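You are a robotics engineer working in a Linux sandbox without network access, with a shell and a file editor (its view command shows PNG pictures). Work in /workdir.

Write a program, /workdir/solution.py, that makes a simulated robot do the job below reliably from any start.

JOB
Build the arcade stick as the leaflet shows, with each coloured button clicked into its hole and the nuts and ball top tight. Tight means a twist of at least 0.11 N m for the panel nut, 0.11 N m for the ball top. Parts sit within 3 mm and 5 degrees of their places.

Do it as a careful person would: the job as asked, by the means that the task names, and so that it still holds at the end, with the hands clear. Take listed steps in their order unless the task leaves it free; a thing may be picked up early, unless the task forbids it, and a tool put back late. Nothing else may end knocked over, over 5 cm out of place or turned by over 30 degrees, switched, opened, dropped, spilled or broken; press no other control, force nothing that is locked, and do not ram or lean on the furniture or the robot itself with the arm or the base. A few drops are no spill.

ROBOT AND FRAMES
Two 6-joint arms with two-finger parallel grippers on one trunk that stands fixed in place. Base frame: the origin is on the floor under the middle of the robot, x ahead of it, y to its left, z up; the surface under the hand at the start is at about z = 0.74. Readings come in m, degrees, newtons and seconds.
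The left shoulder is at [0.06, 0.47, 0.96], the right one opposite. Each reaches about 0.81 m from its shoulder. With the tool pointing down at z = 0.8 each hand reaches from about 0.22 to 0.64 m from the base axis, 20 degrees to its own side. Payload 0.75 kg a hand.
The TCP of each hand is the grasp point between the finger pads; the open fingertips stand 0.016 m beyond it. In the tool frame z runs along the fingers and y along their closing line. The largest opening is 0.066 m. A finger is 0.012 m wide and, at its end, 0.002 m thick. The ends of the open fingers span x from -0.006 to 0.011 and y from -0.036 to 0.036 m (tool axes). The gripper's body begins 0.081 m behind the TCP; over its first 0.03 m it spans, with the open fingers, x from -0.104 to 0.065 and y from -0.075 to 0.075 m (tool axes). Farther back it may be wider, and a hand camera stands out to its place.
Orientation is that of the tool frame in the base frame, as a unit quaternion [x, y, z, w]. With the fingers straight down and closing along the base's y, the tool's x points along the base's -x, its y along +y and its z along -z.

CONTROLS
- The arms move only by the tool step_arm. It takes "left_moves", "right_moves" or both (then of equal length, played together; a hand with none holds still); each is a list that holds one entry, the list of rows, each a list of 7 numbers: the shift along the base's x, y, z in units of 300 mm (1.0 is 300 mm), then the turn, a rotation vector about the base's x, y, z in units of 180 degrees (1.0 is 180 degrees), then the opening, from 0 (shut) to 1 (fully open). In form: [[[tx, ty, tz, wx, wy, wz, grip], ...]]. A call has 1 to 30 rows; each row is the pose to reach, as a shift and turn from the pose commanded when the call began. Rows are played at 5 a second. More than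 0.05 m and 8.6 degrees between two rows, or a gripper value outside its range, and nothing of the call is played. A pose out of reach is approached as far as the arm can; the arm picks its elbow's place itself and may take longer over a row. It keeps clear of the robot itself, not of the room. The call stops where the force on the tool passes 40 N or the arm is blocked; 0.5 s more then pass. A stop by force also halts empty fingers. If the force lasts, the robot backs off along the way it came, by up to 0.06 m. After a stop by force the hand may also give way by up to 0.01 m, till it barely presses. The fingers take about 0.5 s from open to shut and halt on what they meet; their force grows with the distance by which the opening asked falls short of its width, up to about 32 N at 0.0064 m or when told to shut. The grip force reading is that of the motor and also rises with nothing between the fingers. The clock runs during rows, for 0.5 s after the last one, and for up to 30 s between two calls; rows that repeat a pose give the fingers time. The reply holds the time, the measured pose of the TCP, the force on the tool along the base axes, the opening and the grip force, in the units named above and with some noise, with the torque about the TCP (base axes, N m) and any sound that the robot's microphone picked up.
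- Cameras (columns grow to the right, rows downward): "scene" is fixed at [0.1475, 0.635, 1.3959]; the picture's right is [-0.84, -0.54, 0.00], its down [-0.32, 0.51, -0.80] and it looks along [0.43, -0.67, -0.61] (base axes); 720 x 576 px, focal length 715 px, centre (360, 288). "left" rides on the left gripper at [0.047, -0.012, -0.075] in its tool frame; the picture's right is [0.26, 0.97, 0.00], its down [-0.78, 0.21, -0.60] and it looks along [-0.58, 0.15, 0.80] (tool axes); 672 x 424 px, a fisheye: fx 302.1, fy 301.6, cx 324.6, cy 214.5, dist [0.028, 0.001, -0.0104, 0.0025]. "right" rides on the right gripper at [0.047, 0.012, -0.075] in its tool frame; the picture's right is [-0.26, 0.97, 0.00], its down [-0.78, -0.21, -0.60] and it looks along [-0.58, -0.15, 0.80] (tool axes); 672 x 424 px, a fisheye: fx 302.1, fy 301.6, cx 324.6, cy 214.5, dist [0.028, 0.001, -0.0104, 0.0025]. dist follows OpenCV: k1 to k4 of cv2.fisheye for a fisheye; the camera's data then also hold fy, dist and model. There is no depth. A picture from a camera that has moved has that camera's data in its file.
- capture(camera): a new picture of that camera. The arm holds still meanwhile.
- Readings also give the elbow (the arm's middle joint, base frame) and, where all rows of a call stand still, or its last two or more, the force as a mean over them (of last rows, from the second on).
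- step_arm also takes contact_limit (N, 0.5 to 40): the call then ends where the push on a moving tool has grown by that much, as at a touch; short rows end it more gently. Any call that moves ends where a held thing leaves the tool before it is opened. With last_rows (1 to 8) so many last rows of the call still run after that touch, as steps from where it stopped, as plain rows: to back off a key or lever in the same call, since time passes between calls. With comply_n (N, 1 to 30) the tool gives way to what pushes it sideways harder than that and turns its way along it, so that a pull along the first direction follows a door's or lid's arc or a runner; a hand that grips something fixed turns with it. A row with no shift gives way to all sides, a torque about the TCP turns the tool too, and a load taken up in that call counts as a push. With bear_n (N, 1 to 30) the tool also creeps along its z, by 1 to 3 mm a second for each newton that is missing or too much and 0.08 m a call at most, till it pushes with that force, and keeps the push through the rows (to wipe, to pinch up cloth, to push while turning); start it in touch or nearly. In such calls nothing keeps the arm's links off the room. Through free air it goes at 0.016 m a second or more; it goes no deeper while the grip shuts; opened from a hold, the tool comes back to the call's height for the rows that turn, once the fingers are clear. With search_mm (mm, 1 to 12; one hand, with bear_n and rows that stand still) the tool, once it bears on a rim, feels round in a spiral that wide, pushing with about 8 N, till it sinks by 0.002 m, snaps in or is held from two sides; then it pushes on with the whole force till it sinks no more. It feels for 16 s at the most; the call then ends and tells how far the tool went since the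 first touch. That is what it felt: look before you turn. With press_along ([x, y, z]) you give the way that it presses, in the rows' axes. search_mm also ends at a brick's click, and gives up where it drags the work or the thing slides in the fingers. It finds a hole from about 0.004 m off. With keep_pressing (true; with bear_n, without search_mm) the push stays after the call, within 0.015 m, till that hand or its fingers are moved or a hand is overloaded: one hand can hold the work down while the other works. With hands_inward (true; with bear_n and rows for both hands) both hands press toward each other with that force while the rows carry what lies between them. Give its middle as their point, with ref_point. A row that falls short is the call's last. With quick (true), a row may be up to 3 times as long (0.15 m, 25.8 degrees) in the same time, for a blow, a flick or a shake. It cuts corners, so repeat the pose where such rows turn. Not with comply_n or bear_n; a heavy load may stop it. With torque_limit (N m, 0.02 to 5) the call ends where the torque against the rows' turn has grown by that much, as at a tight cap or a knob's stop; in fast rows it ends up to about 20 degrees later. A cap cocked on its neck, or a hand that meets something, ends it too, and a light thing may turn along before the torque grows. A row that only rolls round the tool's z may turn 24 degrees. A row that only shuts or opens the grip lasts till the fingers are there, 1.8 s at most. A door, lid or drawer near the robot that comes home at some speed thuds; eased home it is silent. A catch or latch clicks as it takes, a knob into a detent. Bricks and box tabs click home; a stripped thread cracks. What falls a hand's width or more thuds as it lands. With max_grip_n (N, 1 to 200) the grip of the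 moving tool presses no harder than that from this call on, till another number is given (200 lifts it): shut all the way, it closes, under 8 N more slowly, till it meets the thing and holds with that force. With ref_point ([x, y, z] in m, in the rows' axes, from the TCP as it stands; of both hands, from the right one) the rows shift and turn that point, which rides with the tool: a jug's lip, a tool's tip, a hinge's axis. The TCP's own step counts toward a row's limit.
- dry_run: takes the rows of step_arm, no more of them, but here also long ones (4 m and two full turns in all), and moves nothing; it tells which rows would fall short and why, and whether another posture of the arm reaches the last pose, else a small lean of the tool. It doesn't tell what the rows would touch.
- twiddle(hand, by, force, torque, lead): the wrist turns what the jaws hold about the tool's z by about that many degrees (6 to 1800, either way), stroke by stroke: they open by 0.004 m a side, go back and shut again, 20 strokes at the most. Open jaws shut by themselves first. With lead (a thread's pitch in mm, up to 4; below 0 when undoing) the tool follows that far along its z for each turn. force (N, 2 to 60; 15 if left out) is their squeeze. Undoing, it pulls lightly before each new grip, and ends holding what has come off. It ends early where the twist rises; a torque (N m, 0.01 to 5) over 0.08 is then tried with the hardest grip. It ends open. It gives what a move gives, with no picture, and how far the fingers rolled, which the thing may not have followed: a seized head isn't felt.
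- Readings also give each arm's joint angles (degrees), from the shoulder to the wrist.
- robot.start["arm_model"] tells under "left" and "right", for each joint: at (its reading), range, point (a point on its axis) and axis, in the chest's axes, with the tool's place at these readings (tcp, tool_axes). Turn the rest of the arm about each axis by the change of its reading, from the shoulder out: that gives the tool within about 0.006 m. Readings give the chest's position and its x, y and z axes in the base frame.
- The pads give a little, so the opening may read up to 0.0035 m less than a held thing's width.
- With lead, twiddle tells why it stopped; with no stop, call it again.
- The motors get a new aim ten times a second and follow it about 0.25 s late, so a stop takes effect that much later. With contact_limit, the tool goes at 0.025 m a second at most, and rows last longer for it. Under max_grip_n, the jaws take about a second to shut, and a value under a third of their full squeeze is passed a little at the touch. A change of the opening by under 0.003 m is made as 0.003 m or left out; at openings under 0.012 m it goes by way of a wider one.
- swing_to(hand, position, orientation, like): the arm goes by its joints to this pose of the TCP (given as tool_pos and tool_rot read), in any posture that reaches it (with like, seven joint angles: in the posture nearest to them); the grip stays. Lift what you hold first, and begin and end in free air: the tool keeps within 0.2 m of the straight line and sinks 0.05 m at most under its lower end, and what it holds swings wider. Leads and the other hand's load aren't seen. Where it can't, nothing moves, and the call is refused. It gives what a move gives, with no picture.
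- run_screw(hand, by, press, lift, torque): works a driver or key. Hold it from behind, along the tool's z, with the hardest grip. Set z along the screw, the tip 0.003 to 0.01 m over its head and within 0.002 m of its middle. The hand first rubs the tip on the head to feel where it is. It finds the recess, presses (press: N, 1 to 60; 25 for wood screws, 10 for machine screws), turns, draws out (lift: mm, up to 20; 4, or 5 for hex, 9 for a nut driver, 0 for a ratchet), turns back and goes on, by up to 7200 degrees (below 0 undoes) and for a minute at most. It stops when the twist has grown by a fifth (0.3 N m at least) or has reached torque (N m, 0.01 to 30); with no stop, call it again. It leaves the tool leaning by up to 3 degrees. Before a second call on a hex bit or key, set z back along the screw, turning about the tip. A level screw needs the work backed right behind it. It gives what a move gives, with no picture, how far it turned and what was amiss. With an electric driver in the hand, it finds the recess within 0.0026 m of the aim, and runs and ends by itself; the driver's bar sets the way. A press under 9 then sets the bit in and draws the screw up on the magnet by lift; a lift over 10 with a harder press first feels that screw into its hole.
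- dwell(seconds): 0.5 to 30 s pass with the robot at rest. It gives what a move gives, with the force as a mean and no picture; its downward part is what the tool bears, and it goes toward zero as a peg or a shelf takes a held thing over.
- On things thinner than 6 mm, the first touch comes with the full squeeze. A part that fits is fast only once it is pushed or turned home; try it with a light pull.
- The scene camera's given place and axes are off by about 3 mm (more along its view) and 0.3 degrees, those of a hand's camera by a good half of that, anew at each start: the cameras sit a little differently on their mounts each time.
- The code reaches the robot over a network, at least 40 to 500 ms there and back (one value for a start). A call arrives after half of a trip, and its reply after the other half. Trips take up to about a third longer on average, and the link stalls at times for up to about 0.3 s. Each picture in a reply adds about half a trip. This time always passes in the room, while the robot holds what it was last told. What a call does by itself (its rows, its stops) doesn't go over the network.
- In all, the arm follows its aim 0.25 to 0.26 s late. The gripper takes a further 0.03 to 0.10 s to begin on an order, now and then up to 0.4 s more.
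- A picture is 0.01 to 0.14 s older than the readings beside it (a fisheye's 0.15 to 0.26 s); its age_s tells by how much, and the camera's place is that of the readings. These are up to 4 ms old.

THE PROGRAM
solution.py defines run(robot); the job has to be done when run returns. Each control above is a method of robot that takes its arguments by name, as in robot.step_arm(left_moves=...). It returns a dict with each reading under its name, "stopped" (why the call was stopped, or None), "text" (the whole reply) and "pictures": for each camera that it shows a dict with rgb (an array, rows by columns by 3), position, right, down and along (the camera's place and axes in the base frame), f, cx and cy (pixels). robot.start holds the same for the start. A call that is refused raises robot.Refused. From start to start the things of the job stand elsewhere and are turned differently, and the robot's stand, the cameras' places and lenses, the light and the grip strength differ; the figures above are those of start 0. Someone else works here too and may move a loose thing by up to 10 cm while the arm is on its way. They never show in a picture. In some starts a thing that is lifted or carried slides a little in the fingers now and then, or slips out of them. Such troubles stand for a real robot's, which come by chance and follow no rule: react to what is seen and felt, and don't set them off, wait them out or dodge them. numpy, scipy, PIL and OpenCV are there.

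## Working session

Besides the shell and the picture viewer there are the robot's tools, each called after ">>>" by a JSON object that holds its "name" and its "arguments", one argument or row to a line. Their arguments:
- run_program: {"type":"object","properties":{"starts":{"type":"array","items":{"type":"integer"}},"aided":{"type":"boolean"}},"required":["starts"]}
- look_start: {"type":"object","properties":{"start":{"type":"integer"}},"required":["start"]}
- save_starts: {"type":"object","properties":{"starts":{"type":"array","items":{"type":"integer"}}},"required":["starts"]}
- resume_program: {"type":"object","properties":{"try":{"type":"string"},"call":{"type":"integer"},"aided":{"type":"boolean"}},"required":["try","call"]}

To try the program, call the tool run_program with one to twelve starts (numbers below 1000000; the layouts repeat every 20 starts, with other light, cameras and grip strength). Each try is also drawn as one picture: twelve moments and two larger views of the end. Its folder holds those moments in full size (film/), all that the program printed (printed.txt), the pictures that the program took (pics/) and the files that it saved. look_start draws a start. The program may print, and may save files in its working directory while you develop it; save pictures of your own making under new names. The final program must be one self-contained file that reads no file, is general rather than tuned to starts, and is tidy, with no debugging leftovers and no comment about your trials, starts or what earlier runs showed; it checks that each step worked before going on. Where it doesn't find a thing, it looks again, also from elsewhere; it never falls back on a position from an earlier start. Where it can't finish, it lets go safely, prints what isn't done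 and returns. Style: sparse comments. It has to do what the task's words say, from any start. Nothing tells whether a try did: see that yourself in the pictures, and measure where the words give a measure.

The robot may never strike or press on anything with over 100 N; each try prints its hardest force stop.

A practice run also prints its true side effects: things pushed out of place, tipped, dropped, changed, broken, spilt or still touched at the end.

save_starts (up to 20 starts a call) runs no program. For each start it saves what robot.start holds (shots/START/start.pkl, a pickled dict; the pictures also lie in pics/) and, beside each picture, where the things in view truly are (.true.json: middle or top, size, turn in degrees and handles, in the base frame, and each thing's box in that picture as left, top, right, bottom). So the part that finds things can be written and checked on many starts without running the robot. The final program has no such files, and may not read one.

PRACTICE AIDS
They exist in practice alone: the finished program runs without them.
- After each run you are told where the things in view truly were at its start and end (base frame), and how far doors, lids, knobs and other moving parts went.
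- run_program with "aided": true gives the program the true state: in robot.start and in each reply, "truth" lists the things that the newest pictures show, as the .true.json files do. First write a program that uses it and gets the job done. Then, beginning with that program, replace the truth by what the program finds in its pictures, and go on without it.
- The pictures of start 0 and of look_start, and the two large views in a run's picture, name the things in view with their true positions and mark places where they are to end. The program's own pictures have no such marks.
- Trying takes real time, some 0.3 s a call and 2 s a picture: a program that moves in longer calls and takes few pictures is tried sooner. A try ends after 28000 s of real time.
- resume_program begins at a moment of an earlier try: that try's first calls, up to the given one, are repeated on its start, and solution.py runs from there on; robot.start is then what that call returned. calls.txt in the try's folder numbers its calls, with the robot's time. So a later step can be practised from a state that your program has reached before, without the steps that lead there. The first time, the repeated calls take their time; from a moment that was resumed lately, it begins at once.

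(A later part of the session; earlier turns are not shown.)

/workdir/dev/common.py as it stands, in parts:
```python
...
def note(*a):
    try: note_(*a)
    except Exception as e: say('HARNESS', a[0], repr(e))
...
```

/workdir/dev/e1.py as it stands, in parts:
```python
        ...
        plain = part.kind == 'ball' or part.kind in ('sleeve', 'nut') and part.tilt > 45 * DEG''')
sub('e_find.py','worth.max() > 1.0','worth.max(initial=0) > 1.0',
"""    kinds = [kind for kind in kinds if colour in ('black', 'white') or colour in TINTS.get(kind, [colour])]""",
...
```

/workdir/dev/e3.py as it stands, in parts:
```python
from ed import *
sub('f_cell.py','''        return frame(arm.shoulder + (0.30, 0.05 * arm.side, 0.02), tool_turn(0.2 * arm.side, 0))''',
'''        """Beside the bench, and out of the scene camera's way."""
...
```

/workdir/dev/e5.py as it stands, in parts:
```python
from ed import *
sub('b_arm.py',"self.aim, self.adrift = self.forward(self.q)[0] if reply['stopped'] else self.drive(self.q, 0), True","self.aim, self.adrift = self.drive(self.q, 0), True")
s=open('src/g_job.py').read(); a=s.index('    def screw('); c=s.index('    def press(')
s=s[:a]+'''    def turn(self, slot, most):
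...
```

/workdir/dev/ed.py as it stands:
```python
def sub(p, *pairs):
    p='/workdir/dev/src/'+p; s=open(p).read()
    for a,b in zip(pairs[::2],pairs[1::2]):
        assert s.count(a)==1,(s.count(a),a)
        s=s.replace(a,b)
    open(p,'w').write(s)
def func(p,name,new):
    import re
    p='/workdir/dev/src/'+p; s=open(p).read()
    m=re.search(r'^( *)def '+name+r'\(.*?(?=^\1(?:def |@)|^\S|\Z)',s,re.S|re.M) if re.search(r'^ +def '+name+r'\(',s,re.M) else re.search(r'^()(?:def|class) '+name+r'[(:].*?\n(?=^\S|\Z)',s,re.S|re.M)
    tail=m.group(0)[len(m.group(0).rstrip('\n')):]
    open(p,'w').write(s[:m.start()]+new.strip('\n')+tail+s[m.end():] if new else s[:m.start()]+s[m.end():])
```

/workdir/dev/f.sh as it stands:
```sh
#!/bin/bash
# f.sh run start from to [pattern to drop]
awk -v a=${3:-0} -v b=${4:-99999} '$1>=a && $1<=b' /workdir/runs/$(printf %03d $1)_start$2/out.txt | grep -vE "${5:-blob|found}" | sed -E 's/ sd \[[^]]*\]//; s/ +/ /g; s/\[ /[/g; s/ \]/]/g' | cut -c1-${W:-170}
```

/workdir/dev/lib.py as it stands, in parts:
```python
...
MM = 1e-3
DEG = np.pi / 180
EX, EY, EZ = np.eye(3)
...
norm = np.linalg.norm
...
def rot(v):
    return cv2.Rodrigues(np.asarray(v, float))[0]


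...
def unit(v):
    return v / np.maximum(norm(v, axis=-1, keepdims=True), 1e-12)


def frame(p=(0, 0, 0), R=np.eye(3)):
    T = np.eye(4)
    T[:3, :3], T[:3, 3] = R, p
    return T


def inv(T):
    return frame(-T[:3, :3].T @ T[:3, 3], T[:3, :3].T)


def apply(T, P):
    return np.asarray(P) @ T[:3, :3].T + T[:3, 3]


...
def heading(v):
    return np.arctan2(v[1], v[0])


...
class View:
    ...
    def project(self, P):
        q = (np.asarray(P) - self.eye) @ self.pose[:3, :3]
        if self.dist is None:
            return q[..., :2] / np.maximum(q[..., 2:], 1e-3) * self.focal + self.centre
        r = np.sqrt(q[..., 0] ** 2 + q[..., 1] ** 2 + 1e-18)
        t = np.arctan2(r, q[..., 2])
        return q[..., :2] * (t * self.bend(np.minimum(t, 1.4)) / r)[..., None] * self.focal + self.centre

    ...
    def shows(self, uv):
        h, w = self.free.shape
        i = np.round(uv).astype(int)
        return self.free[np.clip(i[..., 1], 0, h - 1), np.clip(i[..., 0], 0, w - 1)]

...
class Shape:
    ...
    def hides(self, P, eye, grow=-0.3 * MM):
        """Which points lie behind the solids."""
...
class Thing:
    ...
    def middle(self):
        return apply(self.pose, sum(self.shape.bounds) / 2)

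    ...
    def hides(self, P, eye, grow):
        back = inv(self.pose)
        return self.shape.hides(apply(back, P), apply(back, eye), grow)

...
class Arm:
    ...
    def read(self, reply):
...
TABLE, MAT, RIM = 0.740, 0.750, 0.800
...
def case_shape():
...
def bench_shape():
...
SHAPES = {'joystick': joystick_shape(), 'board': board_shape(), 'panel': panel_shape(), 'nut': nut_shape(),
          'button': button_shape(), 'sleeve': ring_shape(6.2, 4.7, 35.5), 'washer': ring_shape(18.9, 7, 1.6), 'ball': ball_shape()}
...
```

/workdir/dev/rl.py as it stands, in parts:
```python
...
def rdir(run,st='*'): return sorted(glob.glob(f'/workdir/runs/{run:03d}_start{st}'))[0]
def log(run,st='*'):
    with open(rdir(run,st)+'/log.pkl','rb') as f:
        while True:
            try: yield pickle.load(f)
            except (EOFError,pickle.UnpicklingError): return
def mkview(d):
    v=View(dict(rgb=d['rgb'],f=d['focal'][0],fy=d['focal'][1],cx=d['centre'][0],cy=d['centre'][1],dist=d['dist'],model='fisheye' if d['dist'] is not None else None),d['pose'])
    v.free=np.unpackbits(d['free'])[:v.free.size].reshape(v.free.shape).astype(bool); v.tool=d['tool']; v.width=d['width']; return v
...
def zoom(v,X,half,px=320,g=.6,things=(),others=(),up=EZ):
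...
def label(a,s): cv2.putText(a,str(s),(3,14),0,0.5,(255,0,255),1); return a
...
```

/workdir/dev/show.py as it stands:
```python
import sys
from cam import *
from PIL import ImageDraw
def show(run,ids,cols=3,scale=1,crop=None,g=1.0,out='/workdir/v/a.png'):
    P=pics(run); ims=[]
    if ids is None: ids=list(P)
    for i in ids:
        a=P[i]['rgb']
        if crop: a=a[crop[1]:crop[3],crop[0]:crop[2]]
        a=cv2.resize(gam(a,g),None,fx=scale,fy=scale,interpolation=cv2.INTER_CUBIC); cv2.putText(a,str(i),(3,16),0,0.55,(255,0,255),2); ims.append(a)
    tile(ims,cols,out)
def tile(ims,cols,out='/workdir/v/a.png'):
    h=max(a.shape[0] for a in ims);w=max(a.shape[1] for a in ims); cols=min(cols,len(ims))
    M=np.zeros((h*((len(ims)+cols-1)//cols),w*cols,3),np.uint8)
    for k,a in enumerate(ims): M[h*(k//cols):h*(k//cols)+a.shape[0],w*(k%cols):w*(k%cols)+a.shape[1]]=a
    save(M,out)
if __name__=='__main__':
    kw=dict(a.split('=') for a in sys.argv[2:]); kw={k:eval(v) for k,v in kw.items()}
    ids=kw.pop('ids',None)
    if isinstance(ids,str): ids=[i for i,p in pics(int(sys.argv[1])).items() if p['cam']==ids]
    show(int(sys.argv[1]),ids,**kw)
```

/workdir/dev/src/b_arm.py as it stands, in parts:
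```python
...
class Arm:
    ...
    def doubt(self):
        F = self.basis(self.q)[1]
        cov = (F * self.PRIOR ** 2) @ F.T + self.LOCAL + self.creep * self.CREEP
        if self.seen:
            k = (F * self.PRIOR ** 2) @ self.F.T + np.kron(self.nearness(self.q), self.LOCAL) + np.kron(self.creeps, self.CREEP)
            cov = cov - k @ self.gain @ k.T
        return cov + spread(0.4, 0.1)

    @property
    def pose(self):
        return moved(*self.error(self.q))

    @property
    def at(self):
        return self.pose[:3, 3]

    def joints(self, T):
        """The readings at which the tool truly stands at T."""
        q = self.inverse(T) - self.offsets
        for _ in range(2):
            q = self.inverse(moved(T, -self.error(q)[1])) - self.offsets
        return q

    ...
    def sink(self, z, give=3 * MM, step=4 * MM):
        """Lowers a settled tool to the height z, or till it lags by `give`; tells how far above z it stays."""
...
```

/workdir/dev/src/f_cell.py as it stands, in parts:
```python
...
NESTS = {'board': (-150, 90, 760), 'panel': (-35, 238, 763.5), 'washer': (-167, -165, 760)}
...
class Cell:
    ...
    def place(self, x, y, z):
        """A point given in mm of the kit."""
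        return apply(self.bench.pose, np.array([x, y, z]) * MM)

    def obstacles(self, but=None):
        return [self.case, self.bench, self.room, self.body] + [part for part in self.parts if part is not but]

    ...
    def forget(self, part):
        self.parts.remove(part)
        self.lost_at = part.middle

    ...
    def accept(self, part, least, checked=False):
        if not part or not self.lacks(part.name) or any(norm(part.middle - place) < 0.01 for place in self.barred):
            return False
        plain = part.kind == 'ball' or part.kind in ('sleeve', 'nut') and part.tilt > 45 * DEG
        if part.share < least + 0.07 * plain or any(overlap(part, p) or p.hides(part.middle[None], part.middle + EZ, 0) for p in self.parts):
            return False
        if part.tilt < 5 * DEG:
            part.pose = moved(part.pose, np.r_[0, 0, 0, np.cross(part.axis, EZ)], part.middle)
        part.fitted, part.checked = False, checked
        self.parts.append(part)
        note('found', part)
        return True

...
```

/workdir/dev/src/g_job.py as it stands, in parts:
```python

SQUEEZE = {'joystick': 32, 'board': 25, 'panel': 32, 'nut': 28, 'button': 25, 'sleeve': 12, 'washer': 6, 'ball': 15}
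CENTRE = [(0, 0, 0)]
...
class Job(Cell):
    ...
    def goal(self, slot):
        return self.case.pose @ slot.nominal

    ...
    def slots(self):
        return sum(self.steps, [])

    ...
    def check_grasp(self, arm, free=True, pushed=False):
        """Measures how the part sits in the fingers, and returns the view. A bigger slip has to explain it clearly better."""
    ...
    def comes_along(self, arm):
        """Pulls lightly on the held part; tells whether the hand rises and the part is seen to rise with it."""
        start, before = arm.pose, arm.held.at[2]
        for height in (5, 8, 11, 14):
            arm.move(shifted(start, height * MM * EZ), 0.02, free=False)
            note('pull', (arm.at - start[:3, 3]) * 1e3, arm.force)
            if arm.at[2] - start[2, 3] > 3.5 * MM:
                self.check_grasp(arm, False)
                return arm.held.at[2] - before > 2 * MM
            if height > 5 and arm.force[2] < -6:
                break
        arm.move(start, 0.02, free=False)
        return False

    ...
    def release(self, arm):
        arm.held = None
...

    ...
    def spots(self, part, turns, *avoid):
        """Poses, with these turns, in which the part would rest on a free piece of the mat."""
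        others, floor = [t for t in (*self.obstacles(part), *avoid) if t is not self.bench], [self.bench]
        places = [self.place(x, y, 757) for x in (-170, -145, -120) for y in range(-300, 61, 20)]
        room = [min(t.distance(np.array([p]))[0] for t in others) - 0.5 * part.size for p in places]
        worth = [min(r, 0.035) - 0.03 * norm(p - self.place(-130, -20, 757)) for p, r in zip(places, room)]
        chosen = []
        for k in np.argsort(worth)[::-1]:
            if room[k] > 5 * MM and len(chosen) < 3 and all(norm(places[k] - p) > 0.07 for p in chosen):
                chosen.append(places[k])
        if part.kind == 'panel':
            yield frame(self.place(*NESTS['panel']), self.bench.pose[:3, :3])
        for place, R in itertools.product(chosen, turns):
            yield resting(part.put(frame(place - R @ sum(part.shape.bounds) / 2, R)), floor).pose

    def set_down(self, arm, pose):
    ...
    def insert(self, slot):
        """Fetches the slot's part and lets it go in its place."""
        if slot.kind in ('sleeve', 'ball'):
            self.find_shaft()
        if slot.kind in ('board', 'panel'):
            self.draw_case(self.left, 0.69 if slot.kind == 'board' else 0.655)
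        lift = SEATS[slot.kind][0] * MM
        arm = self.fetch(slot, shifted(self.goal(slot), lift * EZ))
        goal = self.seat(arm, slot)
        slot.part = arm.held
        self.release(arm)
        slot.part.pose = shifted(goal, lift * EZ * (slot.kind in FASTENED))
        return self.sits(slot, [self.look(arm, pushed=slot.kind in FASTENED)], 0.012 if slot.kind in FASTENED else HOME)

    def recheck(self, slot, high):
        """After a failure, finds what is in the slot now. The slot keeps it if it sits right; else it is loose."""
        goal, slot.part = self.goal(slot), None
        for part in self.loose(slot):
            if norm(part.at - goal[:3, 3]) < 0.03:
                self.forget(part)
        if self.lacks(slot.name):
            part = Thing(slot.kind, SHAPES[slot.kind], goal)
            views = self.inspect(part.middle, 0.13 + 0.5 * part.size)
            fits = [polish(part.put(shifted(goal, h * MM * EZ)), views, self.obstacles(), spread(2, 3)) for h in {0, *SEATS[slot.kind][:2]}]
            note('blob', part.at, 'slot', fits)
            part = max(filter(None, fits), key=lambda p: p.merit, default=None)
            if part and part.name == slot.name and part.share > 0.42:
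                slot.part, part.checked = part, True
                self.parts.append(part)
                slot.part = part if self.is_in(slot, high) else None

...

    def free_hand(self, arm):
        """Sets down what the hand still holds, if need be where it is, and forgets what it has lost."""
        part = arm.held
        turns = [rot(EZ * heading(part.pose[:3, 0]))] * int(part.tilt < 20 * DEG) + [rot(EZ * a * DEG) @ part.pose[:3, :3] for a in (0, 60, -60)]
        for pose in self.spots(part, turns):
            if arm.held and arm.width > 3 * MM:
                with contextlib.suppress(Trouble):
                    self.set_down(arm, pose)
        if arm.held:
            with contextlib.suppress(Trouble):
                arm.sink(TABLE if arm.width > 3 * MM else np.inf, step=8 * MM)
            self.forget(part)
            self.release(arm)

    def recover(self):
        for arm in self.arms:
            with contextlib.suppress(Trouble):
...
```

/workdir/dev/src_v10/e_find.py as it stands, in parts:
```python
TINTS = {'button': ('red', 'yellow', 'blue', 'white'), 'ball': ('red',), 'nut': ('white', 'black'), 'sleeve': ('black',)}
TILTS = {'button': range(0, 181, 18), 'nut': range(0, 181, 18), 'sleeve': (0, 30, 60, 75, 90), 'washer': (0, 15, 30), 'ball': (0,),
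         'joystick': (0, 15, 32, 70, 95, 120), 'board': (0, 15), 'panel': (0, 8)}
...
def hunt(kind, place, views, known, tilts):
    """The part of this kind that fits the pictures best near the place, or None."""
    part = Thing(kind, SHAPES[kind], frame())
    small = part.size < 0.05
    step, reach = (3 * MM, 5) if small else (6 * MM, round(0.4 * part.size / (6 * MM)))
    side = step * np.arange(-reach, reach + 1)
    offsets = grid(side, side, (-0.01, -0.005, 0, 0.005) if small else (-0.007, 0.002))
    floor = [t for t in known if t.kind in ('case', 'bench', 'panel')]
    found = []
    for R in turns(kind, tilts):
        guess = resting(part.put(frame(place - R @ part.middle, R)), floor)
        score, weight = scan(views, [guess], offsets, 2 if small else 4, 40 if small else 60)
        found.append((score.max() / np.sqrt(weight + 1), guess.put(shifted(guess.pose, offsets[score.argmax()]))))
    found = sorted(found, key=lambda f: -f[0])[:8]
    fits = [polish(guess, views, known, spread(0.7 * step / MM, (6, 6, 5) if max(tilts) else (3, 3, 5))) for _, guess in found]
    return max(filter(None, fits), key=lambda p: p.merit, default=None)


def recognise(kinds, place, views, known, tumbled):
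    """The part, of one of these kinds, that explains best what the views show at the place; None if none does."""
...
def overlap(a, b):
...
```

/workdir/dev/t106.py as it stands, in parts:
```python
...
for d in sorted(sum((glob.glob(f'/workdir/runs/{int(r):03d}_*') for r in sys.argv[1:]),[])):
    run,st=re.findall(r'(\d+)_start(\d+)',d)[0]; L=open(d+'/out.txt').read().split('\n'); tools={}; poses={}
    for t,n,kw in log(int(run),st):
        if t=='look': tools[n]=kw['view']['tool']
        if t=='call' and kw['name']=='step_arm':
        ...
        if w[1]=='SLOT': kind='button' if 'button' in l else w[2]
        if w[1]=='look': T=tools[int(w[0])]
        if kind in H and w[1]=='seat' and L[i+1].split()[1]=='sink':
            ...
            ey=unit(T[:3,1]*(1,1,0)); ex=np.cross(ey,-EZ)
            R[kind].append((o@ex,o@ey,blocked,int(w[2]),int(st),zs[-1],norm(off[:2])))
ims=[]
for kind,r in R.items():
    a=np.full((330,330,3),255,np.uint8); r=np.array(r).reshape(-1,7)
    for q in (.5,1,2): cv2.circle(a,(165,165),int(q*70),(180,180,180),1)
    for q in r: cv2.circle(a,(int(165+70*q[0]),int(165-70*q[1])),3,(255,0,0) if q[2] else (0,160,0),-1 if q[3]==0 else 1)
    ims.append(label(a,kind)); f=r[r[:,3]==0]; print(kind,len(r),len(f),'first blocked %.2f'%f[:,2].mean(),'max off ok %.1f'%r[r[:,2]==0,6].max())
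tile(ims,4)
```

View /workdir/v/a.png

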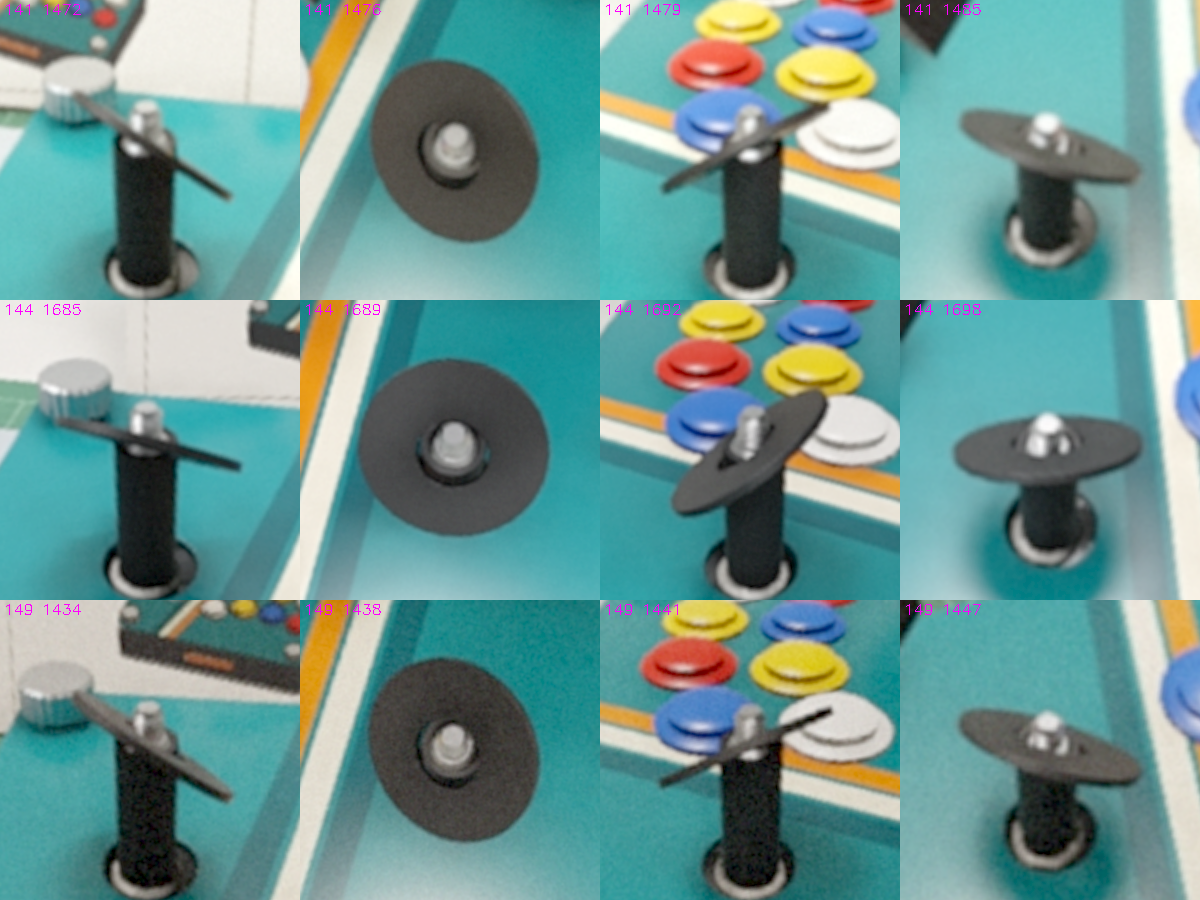

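```bash
cd /workdir/dev; cat > t108.py <<'E'
import glob,re,numpy as np
np.set_printoptions(precision=2,suppress=True,linewidth=200)
vec=lambda l,k=0: np.array(re.findall(r'\[([^\]]*)\]',l)[k].split(),float)
S=[]
for f in sorted(glob.glob('../runs/04[034]*/out.txt')):
    L=[l for l in open(f) if len(l.split())>1]; kind=None; sh=[]
    for i,l in enumerate(L[:-12]):
        w=l.split()
        if w[1]=='SLOT': kind='button' if 'button' in l else w[2]
        if w[1]=='shaft': sh.append(vec(l))
        if w[1]=='sink' and L[i-1].split()[1]=='seat' and kind in ('washer','sleeve','button'):
            j=i; tr=[]
            while L[j].split()[1]=='sink' and vec(L[j],1)[2]<3.2: tr.append(vec(L[j])); j+=1
            if len(tr)>1: S.append((kind,np.array(tr)-tr[0]))
    if len(sh)>1 and '044' in f: print(f[8:20],sh[1]-sh[0],end='; ')
print()
r=np.array([.66,.75]); t=np.array([-.75,.66])
for kind in ('washer','sleeve'):
  for n in range(1,6):
    D=np.array([[s[n,:2]@r,s[n,:2]@t,s[n,2]] for k,s in S if k==kind and len(s)>n])
    if len(D)>2: print(kind,n,len(D),D.mean(0),D.std(0))
E
python3 t108.py; for s in 150 155 141 142 144 145 148 149 152 154; do awk '/SLOT/{k=$4=="button"?"button":$3; first=1} /blocked/{n[k]++; if(first){f[k]++; first=0}} END{for(k in n) printf "%s %d/%d  ",k,f[k],n[k]; print ""}' ../runs/044_start$s/out.txt; done
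```

```text
044_start142 [0.02 0.1 ]; 044_start145 [-0.09 -0.24]; 044_start148 [ 0.03 -0.43]; 044_start150 [-0.26 -0.44]; 044_start152 [0.58 0.37]; 044_start154 [-0.2  -0.86]; 044_start155 [-0.75 -0.07]; 
washer 1 48 [-0.04 -0.05 -3.1 ] [0.48 0.17 1.34]
washer 2 48 [-0.04 -0.17 -6.  ] [0.61 0.22 1.55]
washer 3 42 [ 0.01 -0.15 -8.74] [0.6  0.31 1.52]
washer 4 24 [  0.26  -0.22 -11.15] [0.66 0.33 1.67]
washer 5 17 [ -0.07  -0.31 -15.14] [0.69 0.38 1.85]
sleeve 1 30 [-0.05 -0.01 -2.93] [0.27 0.31 1.03]
sleeve 2 30 [-0.06 -0.02 -6.03] [0.31 0.37 1.13]
sleeve 3 25 [-0.12 -0.12 -8.46] [0.39 0.36 1.12]
sleeve 4 22 [ -0.08  -0.04 -12.12] [0.5  0.46 1.03]
sleeve 5 22 [ -0.01   0.04 -15.2 ] [0.57 0.51 1.18]
joystick 1/9  button 2/3  
joystick 1/1  washer 1/1  
joystick 1/3  washer 1/2  board 1/1  button 2/2  
washer 1/2  
joystick 1/6  washer 1/4  nut 1/1  board 1/1  panel 1/1  button 3/3  
ball 1/1  button 1/2  

joystick 1/8  washer 1/1  
joystick 1/6  button 2/2  sleeve 1/1  
button 3/4  
```

```bash
cd /workdir/dev; for s in 150 149 152 144; do echo == $s; n=$(grep -m1 "SLOT joystick" ../runs/044_start$s/out.txt | cut -d' ' -f1); m=$(grep -m1 "SLOT board" ../runs/044_start$s/out.txt | cut -d' ' -f1); W=105 ./f.sh 44 $s $n $m 'blob|found|truth|scene|settle|look|sink' | grep -E "PLAN|STAGE|seat|blocked|sits|TROUBLE" | awk '/seat/{l=$0; next} {if(l)print l; l=""; print}' | cut -d' ' -f2- | paste - - | cut -c1-150| head -13; done
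```

```text
== 150
PLAN joystick [-144.5 -65.6 793.8] t0 s0.56 left cost 0.29 lean 15	seat 0 off 0.53 [0.44 0.27 17.48 0.41 -0.17 -0.01]
blocked [1.56 -0.3 13.86 0.28 -0.56 0.]	seat 1 off 0.37 [0.03 -0.32 17.1 0.22 0.04 0.12]
blocked [1.78 -2.03 14.39 -0.09 -0.44 0.01]	seat 2 off 0.25 [0.13 -0.2 18.01 -0.01 0.06 0.07]
blocked [1.57 -1.98 14.21 -0.38 -0.44 0.11]	seat 3 off 1.31 [0.04 -0.74 19.77 -0.18 0.06 -0.16]
blocked [0.87 -0.97 14.64 -0.19 -0.27 -0.31]	seat 4 off 0.22 [-0.54 -0.05 18.13 -0.11 -0.12 0.11]
blocked [1.19 -0.99 13.62 -0.12 -0.47 -0.05]	seat 5 off 0.43 [0.27 -0.57 18.62 -0.05 0.21 -0.01]
blocked [1.8 -1.53 13.9 -0.24 -0.28 0.18]	seat 6 off 0.42 [-0.52 0.77 17.53 -0. -0.07 0.22]
blocked [-0.04 -0.57 14.63 -0.2 -0.27 0.12]	seat 7 off 0.40 [-0.53 -0.96 18.74 0.15 -0.15 -0.52]
blocked [-0.29 -1.38 14.52 0.01 -0.54 -0.67]	seat 8 off 0.23 [0.91 0.51 19.14 -0.05 -0.02 0.11]
blocked [2.06 -0.25 13.95 -0.31 -0.43 0.16]	TROUBLE the joystick does not go into its place
PLAN joystick [-146.5 -17. 793.5] t0 s0.56 left cost 0.13 lean 10	seat 0 off 0.55 [0.41 -0.2 19.58 -0.71 -0.19 0.18]
sits [0.73 -0.86 -1.44 0.55 -0.24 -179.86]	PLAN board [-149.2 89.7 765.5] t0 s0.65 right cost 0.41 lean 10
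== 149
PLAN joystick [-163.5 -47.4 793.4] t0 s0.53 right cost 0.72 lean 25	seat 0 off 0.83 [0.15 -0.79 17.71 -0.25 0.01 0.04]
blocked [2.25 1. 14.48 0.2 -0.39 0.11]	seat 1 off 0.35 [-0.25 0.23 19.68 0.1 -0.14 0.02]
blocked [0.62 1.01 14.45 0.38 -0.3 -0.02]	seat 2 off 0.40 [0.08 -0.05 19.48 -0.23 0. 0.11]
blocked [2.29 1.39 14.86 0.18 -0.26 0.11]	seat 3 off 0.22 [0.47 0.59 18.71 0.11 -0.21 0.06]
blocked [3.22 2.16 14.78 0.6 -0.57 -0.08]	seat 4 off 2.70 [1.16 1.81 20.63 0.19 -0.21 -0.05]
blocked [3.15 3.75 17.38 0.9 -0.69 0.05]	seat 5 off 0.25 [0.85 -0.34 18.48 -0.11 -0.12 -0.1]
blocked [2.54 0.59 14.69 0.19 -0.54 -0.06]	seat 6 off 0.74 [0.43 1.08 20.04 0. 0.21 0.09]
blocked [1.31 3.14 14.36 0.35 -0.11 -0.32]	seat 7 off 0.43 [-0.11 -0.85 17.94 -0.19 0.12 -0.19]
blocked [0.9 -0.07 14.81 0.29 -0.15 -0.19]	seat 8 off 0.23 [1.02 0.19 19.93 -0.18 0.17 0.12]
sits [1.76 1.74 -0.97 0.46 -0.28 0.29]	PLAN board [-149.3 89.9 765.8] t0 s0.68 right cost 0.33 lean 10
== 152
PLAN joystick [-224.5 -23.1 791.] t15 s0.49 left cost 0.50 lean 20	seat 0 off 0.54 [0.01 0.52 19.99 -0.04 -0.15 0.06]
blocked [0.54 -1.68 16.2 -0.09 -0.51 -0.2]	seat 1 off 1.48 [1.05 1.01 20.65 -0.19 -0.22 0.05]
blocked [2.49 -0.78 14.16 -0.37 -0.79 -0.17]	seat 2 off 0.35 [0.17 -0.72 16.83 -0.03 -0.19 0.02]
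blocked [0.51 -1.82 15.2 -0.11 -0.28 0.07]	seat 3 off 0.50 [0.16 0.15 19.94 -0.43 0.57 0.29]
blocked [1.4 -0.96 13.96 -0.59 0.23 -0.12]	seat 4 off 0.62 [-1.29 -0.01 17.52 0.32 -0.12 -0.]
blocked [-0.36 -1.91 15.55 0.06 -0.42 -0.07]	seat 5 off 0.38 [0.46 -0.67 18.74 0.07 -0.01 -0.1]
blocked [1.74 -3.15 14.83 -0.44 -0.31 -0.27]	seat 6 off 0.23 [-0.03 0.82 17.87 0.08 0.15 0.04]
sits [2.89 -0.4 -1.26 2.5 0.38 -179.85]	sits [1.11 -0.34 0.47 -0.96 -0.78 179.78]
PLAN board [-150.1 90.1 766.2] t0 s0.58 right cost 0.24 lean 5	
== 144
PLAN joystick [-239.1 95.5 789.1] t14 s0.62 left cost 0.57 lean 25	seat 0 off 1.70 [1.12 -1.26 19.26 -0.16 -0.28 0.03]
blocked [1.5 -1.67 14.78 -0.29 -0.47 0.16]	seat 1 off 0.75 [0.09 -0.7 18.21 0.03 0.06 0.11]
blocked [1.25 -1.94 14.62 -0.44 -0.37 0.19]	seat 2 off 0.64 [0.32 -0.85 19.14 -0. 0.22 -0.2]
blocked [2.72 -4.86 15.26 -0.51 -0.62 -0.35]	seat 3 off 0.38 [0.51 0.78 17.58 0.06 0.08 -0.02]
blocked [0.66 0.17 14.79 0.01 -0.18 -0.09]	seat 4 off 1.02 [0.31 -0.11 20.06 -0.13 -0.3 -0.09]
blocked [1.39 -1.26 14.72 -0.32 -0.59 -0.11]	seat 5 off 1.57 [2.16 -0.91 18.73 0.03 -0.16 -0.02]
blocked [3.55 -3.02 15.47 -0.31 -0.62 -0.12]	seat 6 off 0.26 [-0.19 1.06 17.37 0.22 0.2 -0.13]
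sits [2.2 -0.76 -1.32 1.22 0.06 -179.95]	PLAN board [-149.8 90.4 765.9] t0 s0.67 right cost 1.07 lean 20
```

```bash
cd /workdir/dev; python3 - <<'E'
s=open('t106.py').read()
s=s.replace("tools[n]=kw['view']['tool']","tools[n]=kw['view']['tool']; hands[n]=kw['hand']").replace("tools={};","tools={}; hands={};")
s=s.replace("T=tools[int(w[0])]","T=tools[int(w[0])]; hd=hands[int(w[0])]")
s=s.replace("R[kind].append((o@ex,o@ey,blocked,int(w[2]),int(st),zs[-1],norm(off[:2])))","r=unit((T[:3,3]-(.06,.47 if hd=='left' else -.47,0))*(1,1,0)); tt=np.cross(EZ,r)*(1 if hd=='right' else -1); R[kind].append((off@r,off@tt,blocked,int(w[2]),int(st),zs[-1],off@ex,r@ex,o@r,o@tt))")
s=s[:s.index('ims=[]')]+'''
for kind,r in R.items():
    r=np.array(r); r=r[(r[:,4]!=135)&(r[:,4]!=105)&(r[:,4]!=130)]; print(kind,len(r),'cam inward share %.2f'%(r[:,7]<0).mean(),'drift',(r[:,8:10]-r[:,:2])[r[:,2]==0].mean(0))
    e=[-3,-.7,-.35,0,.35,.7,3]
    for nm,i in (('rad',0),('tan',1)): print('  ',nm,' '.join('%d:%.2f'%(m.sum(),r[m,2].mean() if m.any() else -1) for m in [(r[:,i]>a)&(r[:,i]<=b) for a,b in zip(e,e[1:])]))
'''
open('t109.py','w').write(s)
E
python3 t109.py 44 43 40 39 38 37 36 35
```

```text
button 337 cam inward share 0.99 drift [-0.02 -0.17]
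   rad 41:0.24 78:0.15 99:0.25 80:0.47 32:0.69 7:0.86
   tan 8:0.62 41:0.24 132:0.34 118:0.29 33:0.48 5:0.60
washer 55 cam inward share 0.98 drift [-0.  -0.3]
   rad 2:1.00 3:0.33 20:0.50 18:0.44 9:0.44 3:1.00
   tan 2:0.50 10:0.90 19:0.42 13:0.38 10:0.40 1:1.00
sleeve 32 cam inward share 1.00 drift [-0.08 -0.05]
   rad 0:-1.00 3:0.00 16:0.12 7:0.00 5:0.40 1:0.00
   tan 0:-1.00 4:0.00 7:0.14 16:0.12 5:0.20 0:-1.00
nut 135 cam inward share 1.00 drift [-0.12 -0.  ]
   rad 5:0.20 20:0.10 55:0.05 42:0.07 11:0.00 1:1.00
   tan 2:0.00 11:0.18 53:0.04 55:0.11 12:0.00 2:0.00
ball 48 cam inward share 1.00 drift [ 0.09 -0.17]
   rad 6:0.33 6:0.50 12:0.42 14:0.43 8:0.75 2:1.00
   tan 1:0.00 7:0.71 15:0.47 18:0.44 4:0.50 3:0.67
joystick 118 cam inward share 1.00 drift [0.24 0.12]
   rad 6:0.83 6:0.67 36:0.58 42:0.76 15:0.60 13:0.77
   tan 10:0.60 15:0.53 37:0.68 36:0.64 16:0.94 4:1.00
board 38 cam inward share 1.00 drift [-0.13 -0.24]
   rad 2:0.00 5:0.00 14:0.00 11:0.09 6:0.50 0:-1.00
   tan 0:-1.00 4:0.00 7:0.29 18:0.00 8:0.25 1:0.00
```

```bash
cd /workdir/dev; cat > t110.py <<'E'
from rl import *
import sys
run,st,a,b=map(int,sys.argv[1:5]); h=sys.argv[5]
for t,n,kw in log(run,st):
    if t=='call' and a<=n<=b and kw['name']!='capture':
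        r=kw['reply']; m=kw['kw'].get(h+'_moves'); print(n,kw['name'],np.array(r[h+'_tool_pos'])*1e3,'w',r[h+'_gripper_width'],'g',r[h+'_grasp_force'],'cmd',m and (len(m[0]),round(m[0][-1][6],2)),str(r['stopped'])[:20])
    if n>b: break
E
python3 t110.py 44 141 1458 1465 right; python3 t110.py 44 149 1420 1427 right; W=150 ./f.sh 44 145 0 9999 'blob|found|truth|scene|settle' | grep -B7 -A10 -m1 "held thing"
```

```text
1458 step_arm [518.2  73.5 849.9] w 0.0365 g 3.8 cmd (3, 0.0) None
1459 step_arm [518.5  73.8 848.9] w 0.0365 g 3.9 cmd (3, 0.0) None
1460 step_arm [518.   73.8 846.8] w 0.0365 g 4.0 cmd (3, 0.0) None
1461 step_arm [520.   71.6 840.1] w 0.022 g 4.8 cmd (3, 0.0) stopped in row 3 (ri
1462 step_arm [521.4  72.2 840.4] w 0.022 g 4.6 cmd (3, 0.0) None
1463 step_arm [521.4  72.2 839.9] w 0.0429 g 0.1 cmd (4, 0.64) None
1464 step_arm [520.2  71.4 870.8] w 0.0429 g 0.2 cmd (8, 0.64) None
1465 step_arm [518.6  70.2 887.7] w 0.0429 g 0.1 cmd (3, 0.64) None
1420 step_arm [478.3  20.6 850.7] w 0.0369 g 6.2 cmd (3, 0.0) None
1421 step_arm [479.3  21.2 849.2] w 0.0369 g 5.7 cmd (3, 0.0) None
1422 step_arm [479.8  22.  848.3] w 0.0369 g 5.8 cmd (3, 0.0) None
1423 step_arm [479.8  21.9 843.6] w 0.0334 g 4.2 cmd (3, 0.0) stopped in row 3 (ri
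1424 step_arm [481.8  22.7 844.1] w 0.0201 g 7.6 cmd (3, 0.0) stopped in row 3 (ri
1425 step_arm [482.2  22.4 844.1] w 0.0429 g 0.1 cmd (4, 0.64) None
1426 step_arm [479.1  23.9 872.4] w 0.0429 g 0.0 cmd (8, 0.64) None
1427 step_arm [476.   23.9 883. ] w 0.0429 g 0.1 cmd (3, 0.64) None
1384 look left [-32.04 90.79 872.82] innov [0.05 -0.98 -0.17 0.19 -0.28 -0.24] n 382 sh 0.67 
1384 refit ball [-0.28 -0.82 -1.43 0. 0. -0.] n 60 sh 0.73 -> [-32.23 90.26 846.73]
1385 blocked [-1.97 0.17 9.05 0.4 0.84 -0.34]
1393 look left [-31.63 89.32 876.74] innov [2.29 -0.79 0.06 -0.01 -0.03 -0.86] n 414 sh 0.69 
1393 slid [-2.29 0.79 -0. 0. 0. 0.86] [-34.71 19.76 0. 0. 0. 0.65]
1393 refit ball [-0.37 0.2 -5.22 -0.69 -7.71 0.8] n 61 sh 0.80 -> [-29.1 89.15 845.58]
1393 seat 1 off 4.39 [4.31 -0.83 6.78 -0.52 -7.91 0.08]
1399 >> step_arm stopped in row 5 (left hand): the held thing left the tool; the commanded pose is now the measured one []
1399 TROUBLE the left hand did not get through: stopped in row 5 (left hand): the held thing left the tool; the commanded pose is now the measured one
1403 look left [-169.37 -22.13 801.97] innov [-0.91 0.4 -0.72 0.03 0.16 0.1] n 102 sh 0.83 
1409 SLOT ball [2.13 70.25] clock 3484.1 real 2343 cpu 160 mem 593
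1413 look left [-58.14 92.58 919.13] innov [0.26 -0.57 0.04 -0.07 -0.05 -0.05] n 385 sh 0.66 
1417 look left [-48.27 94.77 919.98] innov [0.67 0.59 0.24 -0.02 0.14 -0.14] n 605 sh 0.70 
1420 look left [-30.32 115.25 917.37] innov [-1.06 -0.6 0.13 0.14 -0.36 0.15] n 493 sh 0.54 
1420 sits [0.24 0.34 5.64 -0.01 0.1 -0.07]
1420 sweep left 28 15.000000000000018
1423 look left [-32.36 91.54 896.99] innov [0.35 -0.12 0.38 0.06 0.12 -0.2] n 418 sh 0.67 
1428 stroke 0.38 [0.59 -0.39 0.54] [0.16 0.67 -1.11 0.17 -0.1 0.12] [-9.06 6.32 -1.83] 0.08 0
```

```bash
cd /workdir/dev; cat > t111.py <<'E'
from rl import *
ims=[]
for t,n,kw in log(44,149):
    if t=='look' and n>1450:
        v=mkview(kw['view']); X=apply(kw['kit'],(-.167,-.165,.76))
        if norm(v.eye-X)<.27 and v.shows(v.project(X)): ims.append(label(zoom(v,X,.03,250),n))
        if len(ims)==3: break
tile(ims,3)
E
python3 t111.py
```

```text
(no output)
```

View /workdir/v/a.png

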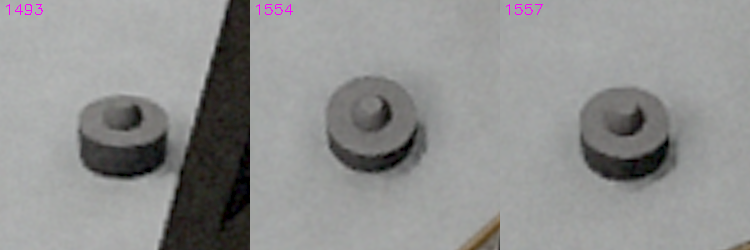

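```bash
cd /workdir/dev; W=130 ./f.sh 44 145 1378 1385 'settle'; for s in 150 155 142 148 152 154; do n=$(grep -m1 "SLOT ball" ../runs/044_start$s/out.txt | cut -d' ' -f1); W=90 ./f.sh 44 $s $n 9999 | grep -E "turned|pull" | cut -d' ' -f2- | sed -E 's/turned ([0-9]+) .*/T\1/' | tr '\n' ' '; echo; done; echo nuts; for s in 150 155 142 148 ; do W=90 ./f.sh 44 $s 0 1000 | grep -E "turned|pull" | cut -d' ' -f2- | sed -E 's/turned ([0-9]+) .*/|T\1/; s/pull \[[^ ]+ [^ ]+ ([^ ]+)\] \[[^ ]+ [^ ]+ ([^ ]+)\]/\1:\2/' | tr '\n' ' '; echo; done
```

```text
1378 sink [-31.19 88.74 869.] lag -0.4 [-1. 0.2 3.5]
1379 sink [-30.42 88.6 869.16] lag 1.9 [-0.4 1.3 7.8]
1380 sink [-29.93 88.57 869.29] lag 3.9 [-0.9 1.6 9.]
1380 rests [1.29 -0.49 5.83 -0.22 -0.24 0.12]
1381 turned 16 [-0.09 0.6 -0.09 0.09 0.08 -0.07] [1.4 -1.4 -2.4]
1382 pull [-0.1 1.64 1.3] [2.1 -1.6 -4.8]
1383 pull [-0.62 1.07 3.62] [2.2 -1.1 -2.8]
1384 look left [-32.04 90.79 872.82] innov [0.05 -0.98 -0.17 0.19 -0.28 -0.24] n 382 sh 0.67 
1384 refit ball [-0.28 -0.82 -1.43 0. 0. -0.] n 60 sh 0.73 -> [-32.23 90.26 846.73]
1385 blocked [-1.97 0.17 9.05 0.4 0.84 -0.34]
T15 pull [-0.48 -1.86 0.01] [1.8 0.8 -5.7] pull [-0.35 -2.26 0.] [9.2 12.8 -1.] pull [-0.47 -2.3 0.31] [7.9 12.7 -0.9] pull [-3.4 -2.22 1.04] [-2.1 -4.1 -11.1] 
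T14 pull [-1.8 -0.9 -0.89] [-0.1 -1.2 -5.2] pull [-1.75 -0.83 -0.9] [2.7 3.7 -1.6] pull [-2.07 -1.23 -0.79] [1.2 -0.8 -7.9] 
T15 pull [-1.19 -0.88 -0.39] [4.9 5.6 -3.9] pull [-0.85 -2.15 0.01] [6.8 8.4 -5.9] pull [-3.11 -2.1 0.02] [3.3 2.6 -8.3] 
T16 pull [-2.18 1.03 1.68] [-9.6 6.4 -8.] pull [-1.83 0.9 -0.15] [9.7 -6.1 -0.4] pull [-2.16 0.99 2.81] [-3.4 2.6 -10.2] 
T16 pull [-2.21 -1.47 1.03] [-1.1 -3.8 -8.9] pull [-2.45 -1.24 0.9] [1.7 2.9 -5.1] pull [-3.59 -1.53 1.12] [6.8 9.9 -4.5] pull [-4.41 -1.3 2.32] [4.6 7.4 -4.3] 
T16 pull [-0.77 2.24 0.26] [-1.4 -0.1 -5.6] pull [-1.03 2.63 0.52] [4.3 -3.9 -9.5] 
nuts
|T16 1.37:-3.2 1.64:-7.7 |T9 0.02:-5.7 0.31:-8.7 |T16 -0.01:-1.3 1.07:-8.6 |T16 -0.03:-4.8 1.34:-10.6 
|T16 0.45:-7.7 0.87:-11.1 |T16 0.5:-8. 0.15:-4.2 2.56:-9.5 |T15 0.4:-4. 0.35:-1.5 1.14:-9. |T16 0.02:-6.3 -0.01:-4.8 0.06:-0.6 1.82:-11.5 
|T16 0.1:-10.5 0.11:-8.6 |T16 0.:-5.3 0.22:-7.6 |T15 0.02:-2.8 0.12:-2.3 0.51:-7.2 |T16 0.03:-0.2 0.18:-6.3 
|T16 0.:-2.8 1.99:-8.6 |T14 0.08:-6.5 -0.01:-2.7 0.1:-8. |T16 0.11:-0.4 0.63:-11.3 |T15 1.61:-7.3 0.61:-7.2 
```

```bash
cd /workdir/dev; cp -r src src_v11; cat > /tmp/e.py <<'E'
from ed import *
sub('e_find.py',
"'washer': (0, 15, 30)","'washer': (0, 14, 28, 42)",
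"""    floor = [t for t in known if t.kind in ('case', 'bench', 'panel')]
    found = []""","""    floor = [t for t in known if t.kind in ('case', 'bench', 'panel') or (kind, t.kind) == ('washer', 'sleeve')]
    found = []""")
sub('f_cell.py',
"""        if part.share < least + 0.07 * plain or any(overlap(part, p) or p.hides(part.middle[None], part.middle + EZ, 0) for p in self.parts):
            return False""","""        covered = part.kind != 'washer' and any(p.hides(part.middle[None], part.middle + EZ, 0) for p in self.parts)
        if part.share < least + 0.07 * plain or covered or any(overlap(part, p) for p in self.parts):
            return False""")
sub('g_job.py',
"'washer': 6, 'ball': 15}","'washer': 18, 'ball': 15}",
"""            if arm.at[2] - start[2, 3] > 3.5 * MM:
                self.check_grasp(arm, False)
                return arm.held.at[2] - before > 2 * MM""","""            if arm.at[2] - start[2, 3] > 5.5 * MM:
                self.check_grasp(arm, False)
                return arm.held.at[2] - before > 4 * MM""",
"""        if part.kind == 'panel':
            yield frame(self.place(*NESTS['panel']), self.bench.pose[:3, :3])""","""        if part.kind in ('panel', 'washer'):
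            yield frame(self.place(*NESTS[part.kind]), self.bench.pose[:3, :3])""",
"if slot.kind in ('sleeve', 'ball'):","if slot in self.slots[-3:]:",
"""            note('blob', part.at, 'slot', fits)
""","""            if slot.kind == 'washer':
                fits.append(recognise([slot.kind], part.middle + 0.02 * EZ, views, self.obstacles(), True))
            note('blob', part.at, 'slot', fits)
""",
"""            if norm(part.at - goal[:3, 3]) < 0.03:
                self.forget(part)""","""            if norm((part.at - goal[:3, 3])[:2]) < 0.02 and part.at[2] > goal[2, 3] - 0.01:
                self.forget(part)""")
func('g_job.py','free_hand','''
    def free_hand(self, arm):
        """Sets down what the hand still holds, if need be where it is, and forgets what it has lost."""
        part = arm.held
        turns = [rot(EZ * heading(part.pose[:3, 0]))] * int(part.tilt < 20 * DEG) + [rot(EZ * a * DEG) @ part.pose[:3, :3] for a in (0, 60, -60)]
        for pose in self.spots(part, turns):
            if arm.holding:
                with contextlib.suppress(Trouble):
                    self.set_down(arm, pose)
        if arm.holding:
            with contextlib.suppress(Trouble):
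                arm.sink(TABLE, step=8 * MM)
        if arm.held:
            self.forget(part)
            self.release(arm)
''')
sub('b_arm.py',"""    def joints(self, T):""","""    @property
    def holding(self):
        return self.held and self.width > 3 * MM and 'left the tool' not in self.reply['text']

    def joints(self, T):""")
E
PYTHONPATH=. python3 /tmp/e.py; ./mk.sh common.py s3.py; cat > t112.py <<'E'
from rl import *
import re,time
ims=[]
for st in (141,144,149):
    txt=open(rdir(44,st)+'/out.txt').read(); ns=[int(x) for x in re.findall(r'^(\d+) blob .* slot was',txt,re.M)][:3]; V=[]
    for t,n,kw in log(44,st):
        if t=='look':
            V=(V+[kw])[-3:]
            if n in ns:
                views=[mkview(k['view']) for k in V]; known=[Thing('case',case_shape(),kw['case']),Thing('bench',bench_shape(),kw['kit'])]+[Thing(p[0],SHAPES[p[0]],p[1]) for p in kw['parts']]
                t0=time.time(); p=recognise(['washer'],apply(kw['case'],(.002,.07,.824)),views,known,True)
                print(st,n,p and (apply(inv(kw['case']),p.middle)*1e3,p.tilt/DEG,p.share,p.merit),time.time()-t0)
                if n==ns[0]: ims+=[zoom(v,p.middle,.03,250,things=[p],others=known) for v in views[:2]]
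        if n>ns[-1]: break
tile(ims,6)
E
python3 t112.py; ls ../runs/044_start14[149]/ck_1[3-7]*
```

```text
141 1479 (array([  2.82,  70.11, 835.89]), np.float64(44.501274122380245), np.float64(0.6355809947717697), np.float64(48.22198378125913)) 0.41927456855773926
141 1717 (array([  2.71,  70.18, 836.13]), np.float64(44.77179718247625), np.float64(0.6803765997127755), np.float64(54.774448275422756)) 0.4198417663574219
141 1950 (array([  2.64,  70.  , 835.94]), np.float64(44.60487371464538), np.float64(0.6142078846394835), np.float64(44.66358842683153)) 0.40499186515808105
144 1692 (array([  2.53,  70.66, 836.01]), np.float64(38.234967379641716), np.float64(0.681203395162004), np.float64(58.678485633989865)) 0.42443299293518066
144 1927 (array([  2.44,  70.72, 836.09]), np.float64(38.00615571343811), np.float64(0.6938669763928105), np.float64(60.85701166232078)) 0.4186866283416748
144 2191 (array([  2.38,  70.72, 836.23]), np.float64(38.41310494840521), np.float64(0.6974703946003953), np.float64(61.04109734582544)) 0.45767784118652344
149 1441 (array([  2.35,  69.86, 835.01]), np.float64(40.310649752923254), np.float64(0.5628719327034806), np.float64(39.730802946132386)) 0.4166851043701172
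149 1738 (array([  2.69,  69.94, 835.99]), np.float64(41.2656840964776), np.float64(0.6541411331380106), np.float64(52.4058942085921)) 0.4059605598449707
149 1984 (array([  2.58,  70.01, 835.34]), np.float64(39.88339087235691), np.float64(0.5677980484105906), np.float64(39.6109164264759)) 0.4433155059814453
../runs/044_start141/ck_1338.pkl
../runs/044_start141/ck_1394.pkl
../runs/044_start141/ck_1468.pkl
../runs/044_start141/ck_1706.pkl
../runs/044_start144/ck_1308.pkl
../runs/044_start144/ck_1387.pkl
../runs/044_start144/ck_1483.pkl
../runs/044_start144/ck_151.pkl
../runs/044_start144/ck_1528.pkl
../runs/044_start144/ck_1587.pkl
../runs/044_start144/ck_1681.pkl
../runs/044_start149/ck_1337.pkl
../runs/044_start149/ck_1385.pkl
../runs/044_start149/ck_1430.pkl
../runs/044_start149/ck_1727.pkl
```

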